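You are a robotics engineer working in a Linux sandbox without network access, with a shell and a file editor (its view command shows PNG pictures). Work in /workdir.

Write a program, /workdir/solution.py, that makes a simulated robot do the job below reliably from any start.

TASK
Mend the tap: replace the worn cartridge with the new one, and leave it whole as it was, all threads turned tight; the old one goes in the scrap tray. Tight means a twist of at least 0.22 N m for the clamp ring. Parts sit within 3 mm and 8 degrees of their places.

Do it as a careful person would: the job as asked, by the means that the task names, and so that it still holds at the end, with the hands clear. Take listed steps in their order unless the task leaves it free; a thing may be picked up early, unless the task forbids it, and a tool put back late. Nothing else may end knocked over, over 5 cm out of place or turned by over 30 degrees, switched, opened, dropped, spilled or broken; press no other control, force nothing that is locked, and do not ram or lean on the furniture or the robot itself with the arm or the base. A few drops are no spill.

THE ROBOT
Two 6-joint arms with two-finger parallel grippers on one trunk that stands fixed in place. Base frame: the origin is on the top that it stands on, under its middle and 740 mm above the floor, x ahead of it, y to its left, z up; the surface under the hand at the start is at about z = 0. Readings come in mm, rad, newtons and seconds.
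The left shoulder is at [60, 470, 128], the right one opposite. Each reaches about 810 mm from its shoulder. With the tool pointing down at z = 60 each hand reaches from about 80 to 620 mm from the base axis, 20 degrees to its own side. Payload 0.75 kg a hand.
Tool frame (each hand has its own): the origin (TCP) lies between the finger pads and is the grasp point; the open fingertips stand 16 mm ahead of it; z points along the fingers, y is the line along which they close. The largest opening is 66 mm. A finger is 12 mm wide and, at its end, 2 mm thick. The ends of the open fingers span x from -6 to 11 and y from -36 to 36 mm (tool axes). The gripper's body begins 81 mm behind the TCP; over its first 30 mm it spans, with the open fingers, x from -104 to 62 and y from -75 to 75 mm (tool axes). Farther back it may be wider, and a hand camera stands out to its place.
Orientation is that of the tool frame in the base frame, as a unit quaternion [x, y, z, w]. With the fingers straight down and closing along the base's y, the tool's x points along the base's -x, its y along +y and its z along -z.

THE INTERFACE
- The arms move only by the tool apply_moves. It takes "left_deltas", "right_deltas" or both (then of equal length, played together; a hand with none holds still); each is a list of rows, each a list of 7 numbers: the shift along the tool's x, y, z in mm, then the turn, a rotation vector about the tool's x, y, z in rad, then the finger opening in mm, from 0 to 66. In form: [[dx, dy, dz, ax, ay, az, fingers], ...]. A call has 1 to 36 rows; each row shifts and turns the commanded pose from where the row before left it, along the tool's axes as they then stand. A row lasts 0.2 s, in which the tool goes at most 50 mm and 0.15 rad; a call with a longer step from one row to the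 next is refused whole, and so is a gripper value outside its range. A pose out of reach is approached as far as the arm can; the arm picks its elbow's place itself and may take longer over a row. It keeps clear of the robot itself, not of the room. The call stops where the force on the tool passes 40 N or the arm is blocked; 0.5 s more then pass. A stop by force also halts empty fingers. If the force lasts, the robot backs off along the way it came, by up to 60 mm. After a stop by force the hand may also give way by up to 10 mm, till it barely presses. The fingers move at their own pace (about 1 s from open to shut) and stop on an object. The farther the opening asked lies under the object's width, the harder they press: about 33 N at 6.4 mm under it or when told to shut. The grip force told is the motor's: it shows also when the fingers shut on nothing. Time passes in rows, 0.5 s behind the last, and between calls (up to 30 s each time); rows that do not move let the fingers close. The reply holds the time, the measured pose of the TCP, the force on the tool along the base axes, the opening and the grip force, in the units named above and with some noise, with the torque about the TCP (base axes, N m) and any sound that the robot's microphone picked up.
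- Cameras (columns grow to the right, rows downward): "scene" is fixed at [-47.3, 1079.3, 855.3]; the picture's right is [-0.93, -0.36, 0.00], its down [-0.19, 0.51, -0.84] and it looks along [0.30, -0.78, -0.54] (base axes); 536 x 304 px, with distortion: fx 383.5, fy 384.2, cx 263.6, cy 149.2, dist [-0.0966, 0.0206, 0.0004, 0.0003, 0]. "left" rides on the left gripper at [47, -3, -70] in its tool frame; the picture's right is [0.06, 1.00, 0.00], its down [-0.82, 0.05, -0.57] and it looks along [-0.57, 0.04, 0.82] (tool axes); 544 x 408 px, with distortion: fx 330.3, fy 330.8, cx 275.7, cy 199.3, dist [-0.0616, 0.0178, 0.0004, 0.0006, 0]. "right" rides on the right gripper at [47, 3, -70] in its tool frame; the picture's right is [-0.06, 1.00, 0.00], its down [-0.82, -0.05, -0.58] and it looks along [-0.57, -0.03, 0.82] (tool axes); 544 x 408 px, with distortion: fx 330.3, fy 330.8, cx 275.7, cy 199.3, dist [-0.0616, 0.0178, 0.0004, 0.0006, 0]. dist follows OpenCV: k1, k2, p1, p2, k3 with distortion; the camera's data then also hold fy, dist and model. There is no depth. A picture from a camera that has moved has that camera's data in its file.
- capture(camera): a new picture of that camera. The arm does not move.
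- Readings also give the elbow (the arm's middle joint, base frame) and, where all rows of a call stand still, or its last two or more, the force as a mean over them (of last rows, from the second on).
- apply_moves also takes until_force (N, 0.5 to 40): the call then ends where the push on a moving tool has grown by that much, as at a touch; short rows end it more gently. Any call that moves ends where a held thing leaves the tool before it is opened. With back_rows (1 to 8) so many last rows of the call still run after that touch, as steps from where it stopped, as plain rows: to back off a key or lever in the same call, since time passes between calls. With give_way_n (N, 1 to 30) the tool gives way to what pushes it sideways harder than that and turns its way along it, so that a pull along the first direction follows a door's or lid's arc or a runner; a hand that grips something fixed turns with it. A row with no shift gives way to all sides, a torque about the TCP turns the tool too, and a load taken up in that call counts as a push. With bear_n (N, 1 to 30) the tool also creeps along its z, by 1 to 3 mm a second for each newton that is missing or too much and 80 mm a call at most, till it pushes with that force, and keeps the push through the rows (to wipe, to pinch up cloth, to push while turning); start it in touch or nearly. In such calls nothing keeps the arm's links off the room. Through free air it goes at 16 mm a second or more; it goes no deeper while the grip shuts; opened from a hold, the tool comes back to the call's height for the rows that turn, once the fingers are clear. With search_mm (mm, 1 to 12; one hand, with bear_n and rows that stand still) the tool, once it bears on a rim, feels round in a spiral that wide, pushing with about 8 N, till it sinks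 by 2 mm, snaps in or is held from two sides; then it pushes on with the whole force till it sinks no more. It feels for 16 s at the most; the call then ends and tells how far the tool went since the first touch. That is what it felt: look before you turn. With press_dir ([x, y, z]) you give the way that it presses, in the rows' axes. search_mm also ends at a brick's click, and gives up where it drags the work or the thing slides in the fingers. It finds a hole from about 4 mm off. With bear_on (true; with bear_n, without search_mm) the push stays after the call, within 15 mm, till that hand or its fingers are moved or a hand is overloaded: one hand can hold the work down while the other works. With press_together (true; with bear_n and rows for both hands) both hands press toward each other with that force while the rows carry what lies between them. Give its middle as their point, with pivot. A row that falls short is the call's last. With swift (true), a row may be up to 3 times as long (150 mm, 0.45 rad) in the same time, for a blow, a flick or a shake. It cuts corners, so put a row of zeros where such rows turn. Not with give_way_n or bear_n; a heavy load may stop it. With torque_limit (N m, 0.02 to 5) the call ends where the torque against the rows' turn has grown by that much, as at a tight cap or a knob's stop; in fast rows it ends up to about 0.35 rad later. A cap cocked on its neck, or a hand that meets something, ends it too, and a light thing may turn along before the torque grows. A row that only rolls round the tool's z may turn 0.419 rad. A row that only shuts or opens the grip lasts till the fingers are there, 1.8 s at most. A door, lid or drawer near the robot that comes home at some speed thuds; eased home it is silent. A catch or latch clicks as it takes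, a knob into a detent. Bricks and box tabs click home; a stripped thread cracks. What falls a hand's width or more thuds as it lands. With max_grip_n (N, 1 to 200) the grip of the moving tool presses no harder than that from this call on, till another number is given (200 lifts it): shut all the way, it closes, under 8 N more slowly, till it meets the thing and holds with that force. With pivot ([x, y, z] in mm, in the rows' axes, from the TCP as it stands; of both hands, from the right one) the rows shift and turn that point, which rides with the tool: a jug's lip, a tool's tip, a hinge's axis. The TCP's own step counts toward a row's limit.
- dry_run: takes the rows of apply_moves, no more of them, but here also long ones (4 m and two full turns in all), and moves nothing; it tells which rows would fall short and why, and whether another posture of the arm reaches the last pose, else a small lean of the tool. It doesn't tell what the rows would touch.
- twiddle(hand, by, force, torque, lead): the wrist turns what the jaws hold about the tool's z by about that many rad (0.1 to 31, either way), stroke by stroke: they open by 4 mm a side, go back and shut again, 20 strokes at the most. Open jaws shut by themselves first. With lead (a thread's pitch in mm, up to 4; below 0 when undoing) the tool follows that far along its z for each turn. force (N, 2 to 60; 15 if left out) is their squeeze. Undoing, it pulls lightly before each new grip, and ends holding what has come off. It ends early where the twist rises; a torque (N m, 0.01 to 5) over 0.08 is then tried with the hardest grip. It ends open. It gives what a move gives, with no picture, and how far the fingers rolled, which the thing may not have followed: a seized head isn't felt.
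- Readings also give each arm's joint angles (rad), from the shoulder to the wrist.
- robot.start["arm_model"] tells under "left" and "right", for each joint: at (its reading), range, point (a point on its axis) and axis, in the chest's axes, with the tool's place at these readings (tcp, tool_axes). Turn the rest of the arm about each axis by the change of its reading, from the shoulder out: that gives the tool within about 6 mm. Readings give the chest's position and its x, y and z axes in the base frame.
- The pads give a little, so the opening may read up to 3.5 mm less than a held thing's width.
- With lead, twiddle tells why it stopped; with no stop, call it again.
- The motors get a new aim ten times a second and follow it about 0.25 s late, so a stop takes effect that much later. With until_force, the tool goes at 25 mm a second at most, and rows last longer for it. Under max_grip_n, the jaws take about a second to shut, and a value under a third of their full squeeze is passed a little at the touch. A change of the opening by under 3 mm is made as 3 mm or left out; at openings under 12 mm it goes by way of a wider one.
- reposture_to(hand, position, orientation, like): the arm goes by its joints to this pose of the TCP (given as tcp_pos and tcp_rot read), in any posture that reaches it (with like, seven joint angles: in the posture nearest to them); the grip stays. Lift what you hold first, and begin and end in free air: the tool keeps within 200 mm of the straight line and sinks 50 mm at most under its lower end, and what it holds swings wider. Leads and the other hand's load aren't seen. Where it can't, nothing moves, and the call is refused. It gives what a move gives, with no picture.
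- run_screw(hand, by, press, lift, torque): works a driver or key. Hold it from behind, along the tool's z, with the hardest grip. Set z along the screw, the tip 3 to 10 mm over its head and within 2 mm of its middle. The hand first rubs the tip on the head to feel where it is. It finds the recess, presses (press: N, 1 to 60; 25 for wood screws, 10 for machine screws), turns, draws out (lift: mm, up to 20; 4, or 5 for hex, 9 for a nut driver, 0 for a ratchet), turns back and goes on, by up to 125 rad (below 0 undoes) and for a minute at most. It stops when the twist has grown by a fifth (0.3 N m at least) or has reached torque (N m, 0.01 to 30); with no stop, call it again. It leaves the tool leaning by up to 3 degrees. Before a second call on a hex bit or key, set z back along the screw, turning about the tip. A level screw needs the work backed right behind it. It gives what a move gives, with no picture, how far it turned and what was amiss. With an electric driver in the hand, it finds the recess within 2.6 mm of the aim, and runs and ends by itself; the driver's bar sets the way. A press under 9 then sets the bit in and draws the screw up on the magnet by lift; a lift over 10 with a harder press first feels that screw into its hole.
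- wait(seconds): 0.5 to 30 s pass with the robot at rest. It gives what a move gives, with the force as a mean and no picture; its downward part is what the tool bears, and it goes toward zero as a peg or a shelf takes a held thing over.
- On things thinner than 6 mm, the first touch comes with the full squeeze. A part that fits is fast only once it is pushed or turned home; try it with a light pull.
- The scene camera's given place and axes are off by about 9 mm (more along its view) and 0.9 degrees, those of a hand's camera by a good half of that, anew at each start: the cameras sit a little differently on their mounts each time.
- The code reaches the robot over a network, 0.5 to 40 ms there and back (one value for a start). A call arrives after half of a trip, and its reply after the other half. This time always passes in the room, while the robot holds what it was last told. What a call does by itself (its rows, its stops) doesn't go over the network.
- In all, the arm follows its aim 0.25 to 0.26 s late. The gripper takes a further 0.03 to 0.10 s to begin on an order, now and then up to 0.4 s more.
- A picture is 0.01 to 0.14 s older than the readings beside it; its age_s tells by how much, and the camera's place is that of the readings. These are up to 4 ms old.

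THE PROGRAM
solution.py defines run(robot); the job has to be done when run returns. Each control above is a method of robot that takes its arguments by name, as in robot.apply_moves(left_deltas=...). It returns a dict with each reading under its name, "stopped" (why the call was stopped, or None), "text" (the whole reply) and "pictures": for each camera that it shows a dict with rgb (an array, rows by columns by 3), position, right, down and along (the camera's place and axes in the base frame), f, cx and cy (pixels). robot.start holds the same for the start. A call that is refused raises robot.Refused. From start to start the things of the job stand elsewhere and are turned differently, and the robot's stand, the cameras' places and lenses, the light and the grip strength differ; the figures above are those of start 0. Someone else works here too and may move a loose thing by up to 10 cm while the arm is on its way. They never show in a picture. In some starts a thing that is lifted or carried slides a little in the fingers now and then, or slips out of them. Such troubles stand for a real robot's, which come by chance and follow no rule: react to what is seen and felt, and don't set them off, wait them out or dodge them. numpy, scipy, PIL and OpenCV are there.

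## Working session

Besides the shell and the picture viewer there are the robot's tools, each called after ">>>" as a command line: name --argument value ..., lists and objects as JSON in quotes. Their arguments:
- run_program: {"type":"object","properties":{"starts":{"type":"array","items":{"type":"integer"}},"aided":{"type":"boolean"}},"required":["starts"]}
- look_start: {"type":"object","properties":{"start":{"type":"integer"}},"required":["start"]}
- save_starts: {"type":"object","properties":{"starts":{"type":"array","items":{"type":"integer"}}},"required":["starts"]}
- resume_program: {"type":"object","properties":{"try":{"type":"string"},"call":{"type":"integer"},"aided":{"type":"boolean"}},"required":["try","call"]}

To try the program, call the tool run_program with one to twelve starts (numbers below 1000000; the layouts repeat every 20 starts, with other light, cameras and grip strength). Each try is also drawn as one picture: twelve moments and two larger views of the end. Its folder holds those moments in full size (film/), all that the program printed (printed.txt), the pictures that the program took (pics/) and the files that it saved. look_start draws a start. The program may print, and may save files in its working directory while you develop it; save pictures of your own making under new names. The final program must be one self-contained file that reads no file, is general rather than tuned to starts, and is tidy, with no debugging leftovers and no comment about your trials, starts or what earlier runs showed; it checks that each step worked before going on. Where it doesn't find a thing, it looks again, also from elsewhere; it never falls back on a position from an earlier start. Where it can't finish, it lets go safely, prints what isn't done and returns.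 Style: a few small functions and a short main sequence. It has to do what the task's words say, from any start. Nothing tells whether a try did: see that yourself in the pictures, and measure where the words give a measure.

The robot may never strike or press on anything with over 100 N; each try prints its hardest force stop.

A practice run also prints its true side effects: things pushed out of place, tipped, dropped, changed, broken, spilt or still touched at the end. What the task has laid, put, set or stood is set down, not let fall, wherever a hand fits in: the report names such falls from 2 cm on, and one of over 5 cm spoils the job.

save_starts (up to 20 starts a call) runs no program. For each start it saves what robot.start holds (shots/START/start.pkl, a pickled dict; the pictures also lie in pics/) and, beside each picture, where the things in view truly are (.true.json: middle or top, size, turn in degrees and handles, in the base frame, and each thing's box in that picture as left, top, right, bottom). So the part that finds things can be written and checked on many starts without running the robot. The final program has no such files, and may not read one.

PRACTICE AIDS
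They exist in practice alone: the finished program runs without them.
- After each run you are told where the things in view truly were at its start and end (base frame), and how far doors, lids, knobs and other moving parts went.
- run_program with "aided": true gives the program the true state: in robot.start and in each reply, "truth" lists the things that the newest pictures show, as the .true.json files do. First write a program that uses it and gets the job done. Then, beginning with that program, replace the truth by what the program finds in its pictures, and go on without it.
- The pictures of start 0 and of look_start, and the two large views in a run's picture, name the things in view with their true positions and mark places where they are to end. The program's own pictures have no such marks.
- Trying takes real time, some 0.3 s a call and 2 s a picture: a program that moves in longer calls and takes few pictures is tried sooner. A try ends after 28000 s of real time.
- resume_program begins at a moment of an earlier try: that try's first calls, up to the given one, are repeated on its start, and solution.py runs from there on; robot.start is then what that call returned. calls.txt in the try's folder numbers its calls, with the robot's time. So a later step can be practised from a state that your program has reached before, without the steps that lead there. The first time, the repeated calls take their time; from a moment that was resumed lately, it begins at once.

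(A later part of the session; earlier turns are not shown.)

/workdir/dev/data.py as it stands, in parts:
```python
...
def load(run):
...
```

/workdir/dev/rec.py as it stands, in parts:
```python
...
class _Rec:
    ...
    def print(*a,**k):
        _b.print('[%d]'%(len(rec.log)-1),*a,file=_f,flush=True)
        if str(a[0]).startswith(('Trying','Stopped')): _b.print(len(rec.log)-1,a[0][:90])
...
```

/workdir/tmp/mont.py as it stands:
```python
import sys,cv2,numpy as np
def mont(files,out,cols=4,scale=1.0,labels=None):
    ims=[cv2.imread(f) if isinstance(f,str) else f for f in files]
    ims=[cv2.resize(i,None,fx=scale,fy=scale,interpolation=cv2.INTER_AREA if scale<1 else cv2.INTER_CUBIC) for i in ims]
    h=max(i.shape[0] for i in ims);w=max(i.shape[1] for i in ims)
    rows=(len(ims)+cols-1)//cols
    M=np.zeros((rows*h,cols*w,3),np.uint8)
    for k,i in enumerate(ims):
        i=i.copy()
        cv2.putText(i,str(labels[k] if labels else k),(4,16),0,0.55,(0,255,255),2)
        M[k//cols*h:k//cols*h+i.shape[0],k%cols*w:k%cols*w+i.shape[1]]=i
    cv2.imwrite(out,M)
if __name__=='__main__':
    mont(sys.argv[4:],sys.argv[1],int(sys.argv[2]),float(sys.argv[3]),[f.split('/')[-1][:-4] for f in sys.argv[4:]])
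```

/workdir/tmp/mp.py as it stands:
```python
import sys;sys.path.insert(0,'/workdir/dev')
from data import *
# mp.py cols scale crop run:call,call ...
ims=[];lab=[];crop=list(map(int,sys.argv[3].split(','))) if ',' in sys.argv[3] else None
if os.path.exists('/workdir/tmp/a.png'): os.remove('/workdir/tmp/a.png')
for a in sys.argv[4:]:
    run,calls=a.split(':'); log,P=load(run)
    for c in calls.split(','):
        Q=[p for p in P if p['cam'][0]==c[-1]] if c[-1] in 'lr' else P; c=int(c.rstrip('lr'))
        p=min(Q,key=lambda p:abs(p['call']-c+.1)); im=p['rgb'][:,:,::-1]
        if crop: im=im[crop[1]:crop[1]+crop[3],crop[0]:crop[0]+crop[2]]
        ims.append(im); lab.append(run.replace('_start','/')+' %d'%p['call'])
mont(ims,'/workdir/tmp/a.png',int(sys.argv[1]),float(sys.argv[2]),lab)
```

View /workdir/runs/020_start3/film.png

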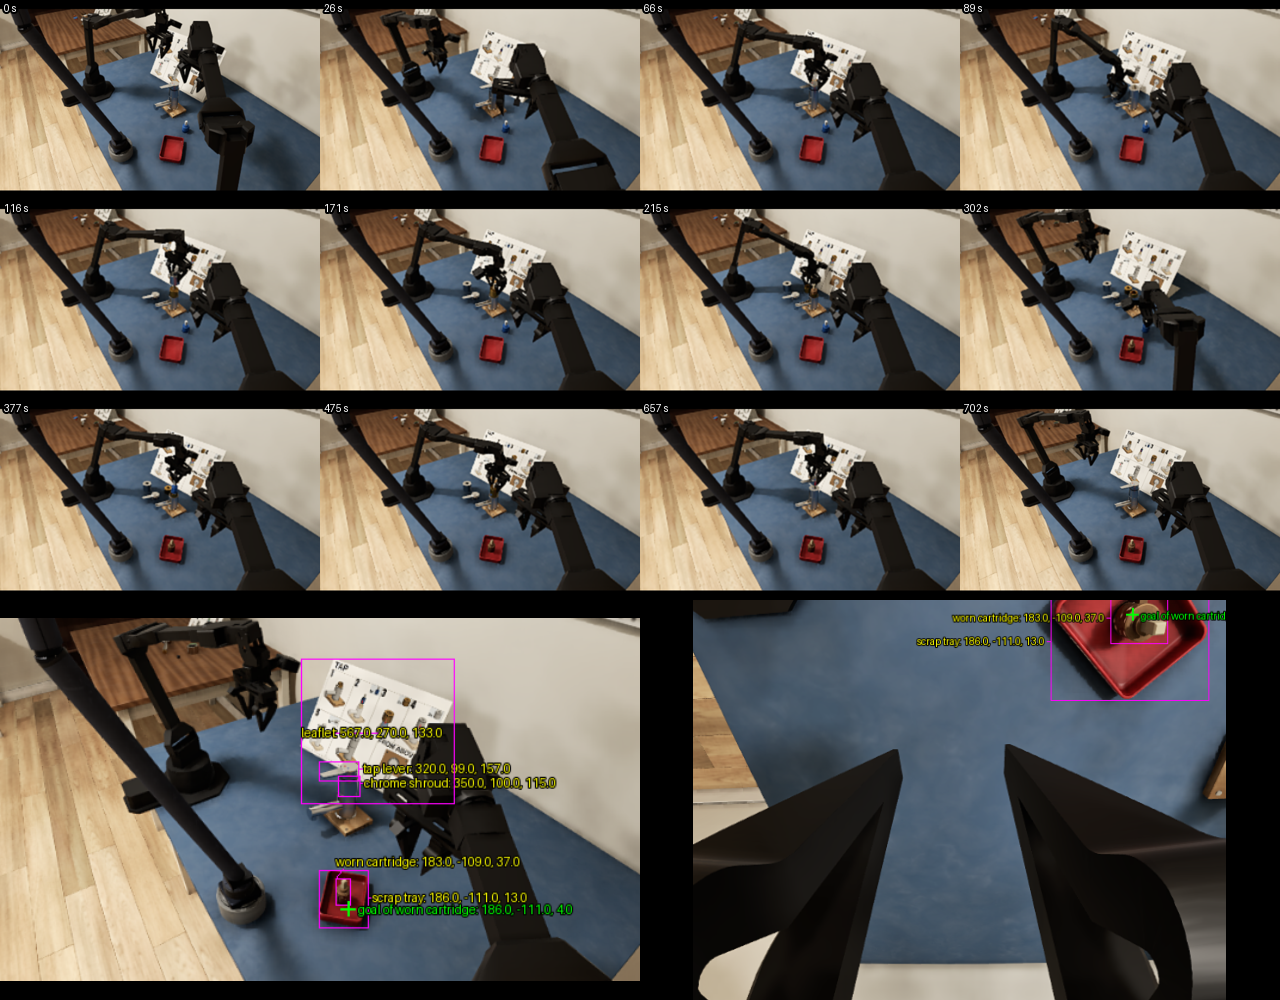

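```bash
cd /workdir && ls shots/0 shots/0/*; cat dev/data.py; cat tmp/t13.py; grep -c . runs/020_start*/dev.txt; grep -h -E "learn|plate" runs/020_start{11,13,4}/dev.txt | cut -c1-170
```

```text
shots/0/start.pkl

shots/0:
pics
start.pkl

shots/0/pics:
000_left.json
000_left.png
000_left.true.json
000_right.json
000_right.png
000_right.true.json
000_scene.json
000_scene.png
000_scene.true.json
import pickle,glob,cv2,numpy as np,sys,os,json
sys.path.insert(0,'/workdir/tmp')
from mont import mont
from scipy.spatial.transform import Rotation as Rot
np.set_printoptions(precision=2, suppress=True, linewidth=170)
def load(run):
    d=glob.glob(f'/workdir/runs/{run}')[0] if not os.path.exists(run) else run
    log=pickle.load(open(d+'/log.pkl','rb'))
    files=sorted([f for f in glob.glob(d+'/pics/*.png') if not os.path.basename(f).startswith('000_')],key=lambda f:int(os.path.basename(f).split('_')[0]))
    ncap=sum(1 for l in log if l[0]=='capture')
    files=files[len(files)-ncap:]
    out=[];last=log[0][2];k=0
    for i,(n,kw,r) in enumerate(log):
        if 'left_tcp_pos' in r: last=r
        if n=='capture':
            c=kw['camera'];p=dict(r['pictures'][c]);p['rgb']=cv2.imread(files[k])[:,:,::-1].copy();p['file']=files[k];k+=1
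            assert c in p['file'],(c,p['file'])
            p['cam']=c;p['read']=last;p['truth']=r.get('truth');p['call']=i
            out.append(p)
    return log,out
def thing(truth,name):
    for t in truth or []:
        if t['name']==name and 'centre' in t: return t
import sys,time;sys.path.insert(0,'/workdir/dev')
exec(open('/workdir/dev/S.py').read())
SH=shapes(); R={}
for run in sys.argv[1:]:
  last=None
  for f in fits(run):
    if f['true'][0] is None: continue
    v=View(f['p'],*f['args']); P,s=fit_shape(v,SH[f['name']],f['guess'],f['spread'],f['axes']); T=f['true'][0]
    e=carry(P,MID[f['name']])-carry(T,MID[f['name']]); ok=np.linalg.norm(e)<8
    far=np.linalg.norm(v.pose[:3,3]-P[:3,3])>150
    R.setdefault((f['name'],'held' if f['held'] else 'far' if far else 'near',bool(ok)),[]).append([s,*e,np.degrees(np.arccos(min(1,P[2,2])))-f['true'][1]])
for k in sorted(R):
    a=np.array(R[k]); print(k,len(a),'score %.2f %.2f %.2f'%tuple(np.percentile(a[:,0],[0,50,100])),a[:,1:].mean(0).round(1),a[:,1:].std(0).round(1))
runs/020_start11/dev.txt:113
runs/020_start13/dev.txt:144
runs/020_start3/dev.txt:227
runs/020_start4/dev.txt:157
[8]    plate 264 266 4 [  2.61 -21.42   0.76] [2.17 0.95 3.99] -0.22 0.19
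[8]    learn [189.37  -5.5   -0.13] [-4.13  0.   -0.04  0.1   0.58  2.04  0.  ] left [ 0.26 -0.71  0.2 ] [0.18 0.07 0.03]
[10]    plate 121 121 2 [-0.38 -0.38  0.6 ] [-0.56 -0.47  0.01] -0.13 0.14
[10]    learn [190.13  -4.81  -0.08] [-3.24  0.    0.   -0.12  0.52  1.96  0.89] left [-0.56 -0.14  0.1 ] [-0.33 -0.34  0.02]
[13]    plate 119 119 2 [-5.94 -1.29  0.31] [ 0.29 -0.04  0.1 ] -0.13 0.19
[13]    learn [193.54  -2.21  -0.1 ] [-1.11  0.    0.06 -0.16  0.36  2.03  2.97] left [-1.27 -0.23  0.67] [0.19 0.09 0.09]
[16]    plate 201 201 4 [-0.13 -1.52 -1.28] [ 0.15 -0.16  0.07] -0.39 0.11
[16]    learn [193.94  -1.84  -0.07] [-1.01  0.    0.12 -0.17  0.28  2.02  3.07] left [ 0.13 -0.85 -0.66] [ 0.09 -0.08  0.05]
[20]    plate 105 105 1 [ 0.77 -1.18  1.72] [ 0.01 -0.1  -0.17] -0.16 0.10
[24]    plate 106 106 1 [ 0.64 -1.36  1.05] [-0.02 -0.16 -0.15] -0.19 0.09
[28]    plate 107 107 1 [ 0.77 -1.38  1.58] [ 0.03 -0.2  -0.18] -0.16 0.10
[30]    plate 175 175 2 [ 2.09  1.11 -0.22] [-0.42  0.04  0.32] 0.06 0.15
[30]    learn [192.71  -2.26  -0.07] [-0.57  0.    0.04 -0.1   0.45  1.87  3.59] left [ 0.38  0.1  -0.38] [-0.23 -0.11  0.22]
[34]    plate 233 233 2 [ -5.38 -21.35   0.47] [ 2.37  1.12 -3.41] 0.03 0.13
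[34]    learn [192.02   3.43  -0.01] [ 3.68  0.   -0.2  -0.2   1.99 -1.14 -0.02] left [ 0.38 -0.25 -0.13] [0.1  0.08 0.02]
[36]    plate 175 176 3 [ 0.23  2.95 -1.48] [0.05 0.07 0.04] -0.34 0.20
[36]    learn [194.75   2.44   0.17] [ 2.53  0.   -0.07 -0.21  2.02 -1.2   1.11] left [ 0.29  0.44 -0.39] [0.09 0.02 0.01]
[38]    plate 226 226 2 [-1.43 -2.79 -0.01] [ 0.35 -0.3   0.43] 0.03 0.20
[38]    learn [198.87   3.27  -0.15] [ 1.41  0.   -0.15 -0.12  1.85 -1.35  2.13] left [-0.41 -1.19 -0.04] [ 0.27 -0.1   0.29]
[41]    plate 151 151 2 [-2.17 -2.23 -2.35] [ 0.33 -0.36  0.06] 0.00 0.16
[41]    learn [200.74   4.05  -0.07] [ 0.82  0.   -0.12 -0.13  1.85 -1.45  2.69] left [-1.38 -0.77 -1.8 ] [ 0.25 -0.34  0.03]
[43]    plate 195 195 2 [ 0.09 -0.98 -0.91] [ 0.47 -0.    0.19] 0.01 0.16
[43]    learn [200.29   4.39  -0.03] [ 0.88  0.   -0.14 -0.08  1.92 -1.55  2.58] left [ 0.03 -0.24 -0.8 ] [ 0.38 -0.05  0.15]
[6]    plate 174 175 2 [-7.99 17.12 -3.61] [-1.29 -1.52 -3.69] 0.08 0.22
[6]    learn [307.25   9.26   0.11] [ 3.79  0.    0.11 -0.   -0.8  -1.16 -0.01] left [-1.43  2.6  -1.33] [-0.56 -0.43 -0.1 ]
[9]    plate 173 181 3 [-3.5   5.5  -1.97] [-0.86 -0.5  -0.06] -0.00 0.24
[9]    learn [310.1    1.91   0.18] [ 2.84  0.    0.17  0.11 -0.89 -2.11 -1.05] left [-0.85  0.52 -0.44] [-0.17 -0.12  0.02]
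[11]    plate 250 251 4 [ 3.38 -2.07 -0.34] [0.5  0.08 0.09] -0.04 0.23
[11]    learn [307.3    2.06   0.16] [ 1.43  0.    0.11  0.17 -0.82 -1.86 -2.4 ] left [ 0.69 -0.72 -0.61] [ 0.27 -0.05  0.06]
[14]    plate 204 206 4 [-2.21 -0.55 -1.27] [ 0.1  -0.46  0.1 ] -0.24 0.12
[14]    learn [308.24   2.12   0.17] [ 1.5   0.    0.13  0.18 -0.94 -1.92 -2.33] left [-1.2  -0.29 -0.61] [ 0.08 -0.34  0.07]
[16]    plate 123 123 3 [-1.04  1.25  0.21] [ 0.56 -0.05  0.04] -0.20 0.09
[16]    learn [308.08   1.24   0.12] [ 0.49  0.    0.2   0.1  -0.99 -1.83 -3.33] left [0.03 0.03 0.26] [ 0.47 -0.04  0.02]
[18]    plate 246 246 3 [1.91 0.85 0.35] [ 0.    0.57 -0.26] 0.16 0.15
[18]    learn [307.68   0.95   0.05] [ 0.27  0.    0.24  0.02 -0.93 -1.75 -3.57] left [1.09 0.49 0.23] [ 0.    0.51 -0.23]
[20]    plate 225 226 2 [0.65 0.33 1.51] [ 0.04  0.08 -0.02] 0.30 0.15
[20]    learn [307.65   0.77  -0.12] [ 0.25  0.    0.28 -0.04 -0.92 -1.72 -3.58] left [0.45 0.37 1.27] [ 0.04  0.07 -0.02]
[23]    plate 198 199 2 [-2.36  1.21 -2.13] [-0.59 -0.6   0.04] 0.23 0.18
[23]    learn [307.86   0.65  -0.12] [ 0.28  0.    0.21  0.07 -0.93 -1.84 -3.56] left [-1.46  0.28 -1.52] [-0.53 -0.57  0.05]
[28]    plate 232 233 2 [-15.16  -0.93  -1.22] [-0.68 -2.64 -0.61] 0.22 0.14
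[28]    learn [307.24  -1.62   0.1 ] [ 0.2   0.    0.11  0.06 -2.37 -0.72 -0.02] left [-1.62 -0.39 -0.76] [ 0.11 -0.37 -0.04]
[30]    plate 151 153 3 [ 3.46  2.91 -0.79] [-0.12  0.34  0.07] -0.08 0.21
[30]    learn [305.55  -3.34   0.17] [-0.6   0.    0.17  0.01 -2.14 -0.44  0.76] left [ 0.75  0.37 -0.12] [-0.03 -0.02  0.04]
[32]    plate 225 225 2 [-2.7  -0.09  0.59] [-0.01 -0.66  0.09] 0.21 0.17
[32]    learn [308.68  -3.56   0.11] [-0.99  0.    0.1   0.06 -2.41 -0.6   1.15] left [-0.6   0.07  0.27] [-0.03 -0.33  0.02]
[34]    plate 98 99 1 [-2.05  0.97 -0.67] [-0.07 -0.35  0.09] 0.18 0.14
[36]    plate 195 198 2 [-0.73 -0.76 -2.04] [ 0.53 -0.21  0.15] 0.22 0.23
[36]    learn [308.09  -3.23   0.18] [-0.74  0.    0.09  0.12 -2.35 -0.74  0.87] left [-0.35 -0.25 -1.59] [ 0.42 -0.23  0.13]
[6]    plate 207 207 2 [7.64 9.44 3.92] [-2.23  1.69  1.69] 0.15 0.19
[6]    learn [195.89  88.35  -0.02] [-1.88  0.   -0.23 -0.22  2.08 -1.19  0.03] left [ 0.22  0.55 -0.02] [-0.16  0.06 -0.02]
[8]    plate 120 141 2 [-3.81  4.21 16.41] [-0.98  0.8  -0.19] 0.44 0.23
[10]    plate 120 142 2 [-7.48 -9.76 21.61] [1.74 0.91 0.06] 0.43 0.24
[12]    plate 186 186 3 [-2.77 -4.33  0.02] [ 0.52 -0.21 -0.11] -0.14 0.11
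[12]    learn [197.76  93.15  -0.03] [-0.77  0.   -0.26 -0.26  1.91 -0.81  1.08] left [-0.87 -1.15 -0.26] [ 0.18 -0.13 -0.05]
[16]    plate 87 87 1 [ 0.19 -0.2   0.02] [-0.03  0.01 -0.1 ] -0.02 0.08
[20]    plate 102 102 2 [ 0.34 -0.11 -0.88] [ 0.08 -0.03  0.1 ] -0.11 0.08
[20]    learn [197.98  93.01  -0.02] [-0.65  0.   -0.22 -0.26  1.88 -0.87  1.23] left [ 0.22 -0.02 -0.58] [0.08 0.01 0.08]
[24]    plate 80 80 2 [ 0.   -0.1  -0.76] [ 0.01  0.09 -0.1 ] -0.19 0.08
[26]    plate 178 179 2 [-2.32 -0.18 -2.45] [-0.12 -0.47  0.03] 0.12 0.19
[26]    learn [198.45  93.81   0.15] [-0.9   0.   -0.31 -0.15  1.77 -0.86  0.98] left [-0.95  0.14 -1.79] [-0.18 -0.38  0.05]
[30]    plate 216 216 2 [ 12.44 -15.02   1.46] [ 1.34  3.62 -2.73] 0.09 0.14
[30]    learn [188.83 106.29  -0.12] [ 3.62  0.   -0.23 -0.12  3.34  0.41  0.02] left [ 2.72 -1.   -0.25] [0.21 0.58 0.08]
[32]    plate 227 227 3 [ 4.95  2.57 -2.46] [0.11 0.7  0.1 ] -0.48 0.16
[32]    learn [185.3  104.97   0.02] [ 2.88  0.   -0.14 -0.04  3.9   0.49  0.78] left [ 0.87  0.36 -0.55] [0.11 0.1  0.03]
[35]    plate 226 226 2 [ 0.21 -4.52 -0.32] [ 0.32  0.09 -0.18] 0.00 0.17
[35]    learn [187.99 108.1   -0.24] [ 1.38  0.   -0.21  0.19  4.08  0.11  2.36] left [ 0.15 -1.04  0.26] [ 0.05 -0.03 -0.07]
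[39]    plate 109 110 1 [-0.33 -1.54  0.49] [0.08 0.01 0.17] 0.09 0.11
[41]    plate 196 197 2 [-0.65 -1.58 -1.95] [ 0.57 -0.18  0.17] -0.00 0.16
[41]    learn [187.99 108.82  -0.16] [ 1.35  0.   -0.21  0.22  4.15 -0.05  2.36] left [-0.34 -0.47 -1.53] [ 0.44 -0.22  0.14]
```

```bash
cd /workdir && python3 tmp/mp.py 3 0.75 - 020_start3:66,92,147,166,191,221 020_start4:170,175,180; grep -n -E "BRING|!!|Trying" runs/020_start4/dev.txt | cut -c1-150; python3 -c "
import pickle
L=pickle.load(open('runs/020_start3/log.pkl','rb'))
print([ (i,r['heard']) for i,(n,k,r) in enumerate(L) if r.get('heard')]); print(L[60][2].keys())"
```

```text
32:[52] BRING lever table left
47:[73]       !! stopped in row 1 (left hand): the force on the tool passed its limit at 52 N (the readings are from after the  
49:[74] BRING shroud table left
55:[84]       !!  pop
67:[96] BRING ring table left
89:[150] BRING worn cartridge tray left
105:[173] BRING worn cartridge tray right
117:[200] BRING new cartridge tap right
130:[226] BRING new cartridge tap left
153:[263] BRING ring tap left
156:[269] Trying again: the ring is no longer where it was
[(89, 'pop'), (371, 'snap')]
dict_keys(['stopped', 'text', 'time_s', 'left_tcp_pos', 'left_tcp_rot', 'left_contact_force', 'left_mean force', 'left_ft_torque', 'left_width', 'left_gripper_force', 'left_joint angles', 'left_elbow', 'right_tcp_pos', 'right_tcp_rot', 'right_contact_force', 'right_mean force', 'right_ft_torque', 'right_width', 'right_gripper_force', 'right_joint angles', 'right_elbow', "left joints allow a turn about the tool's z of", 'chest position', 'chest axes', 'truth', 'pictures'])
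```

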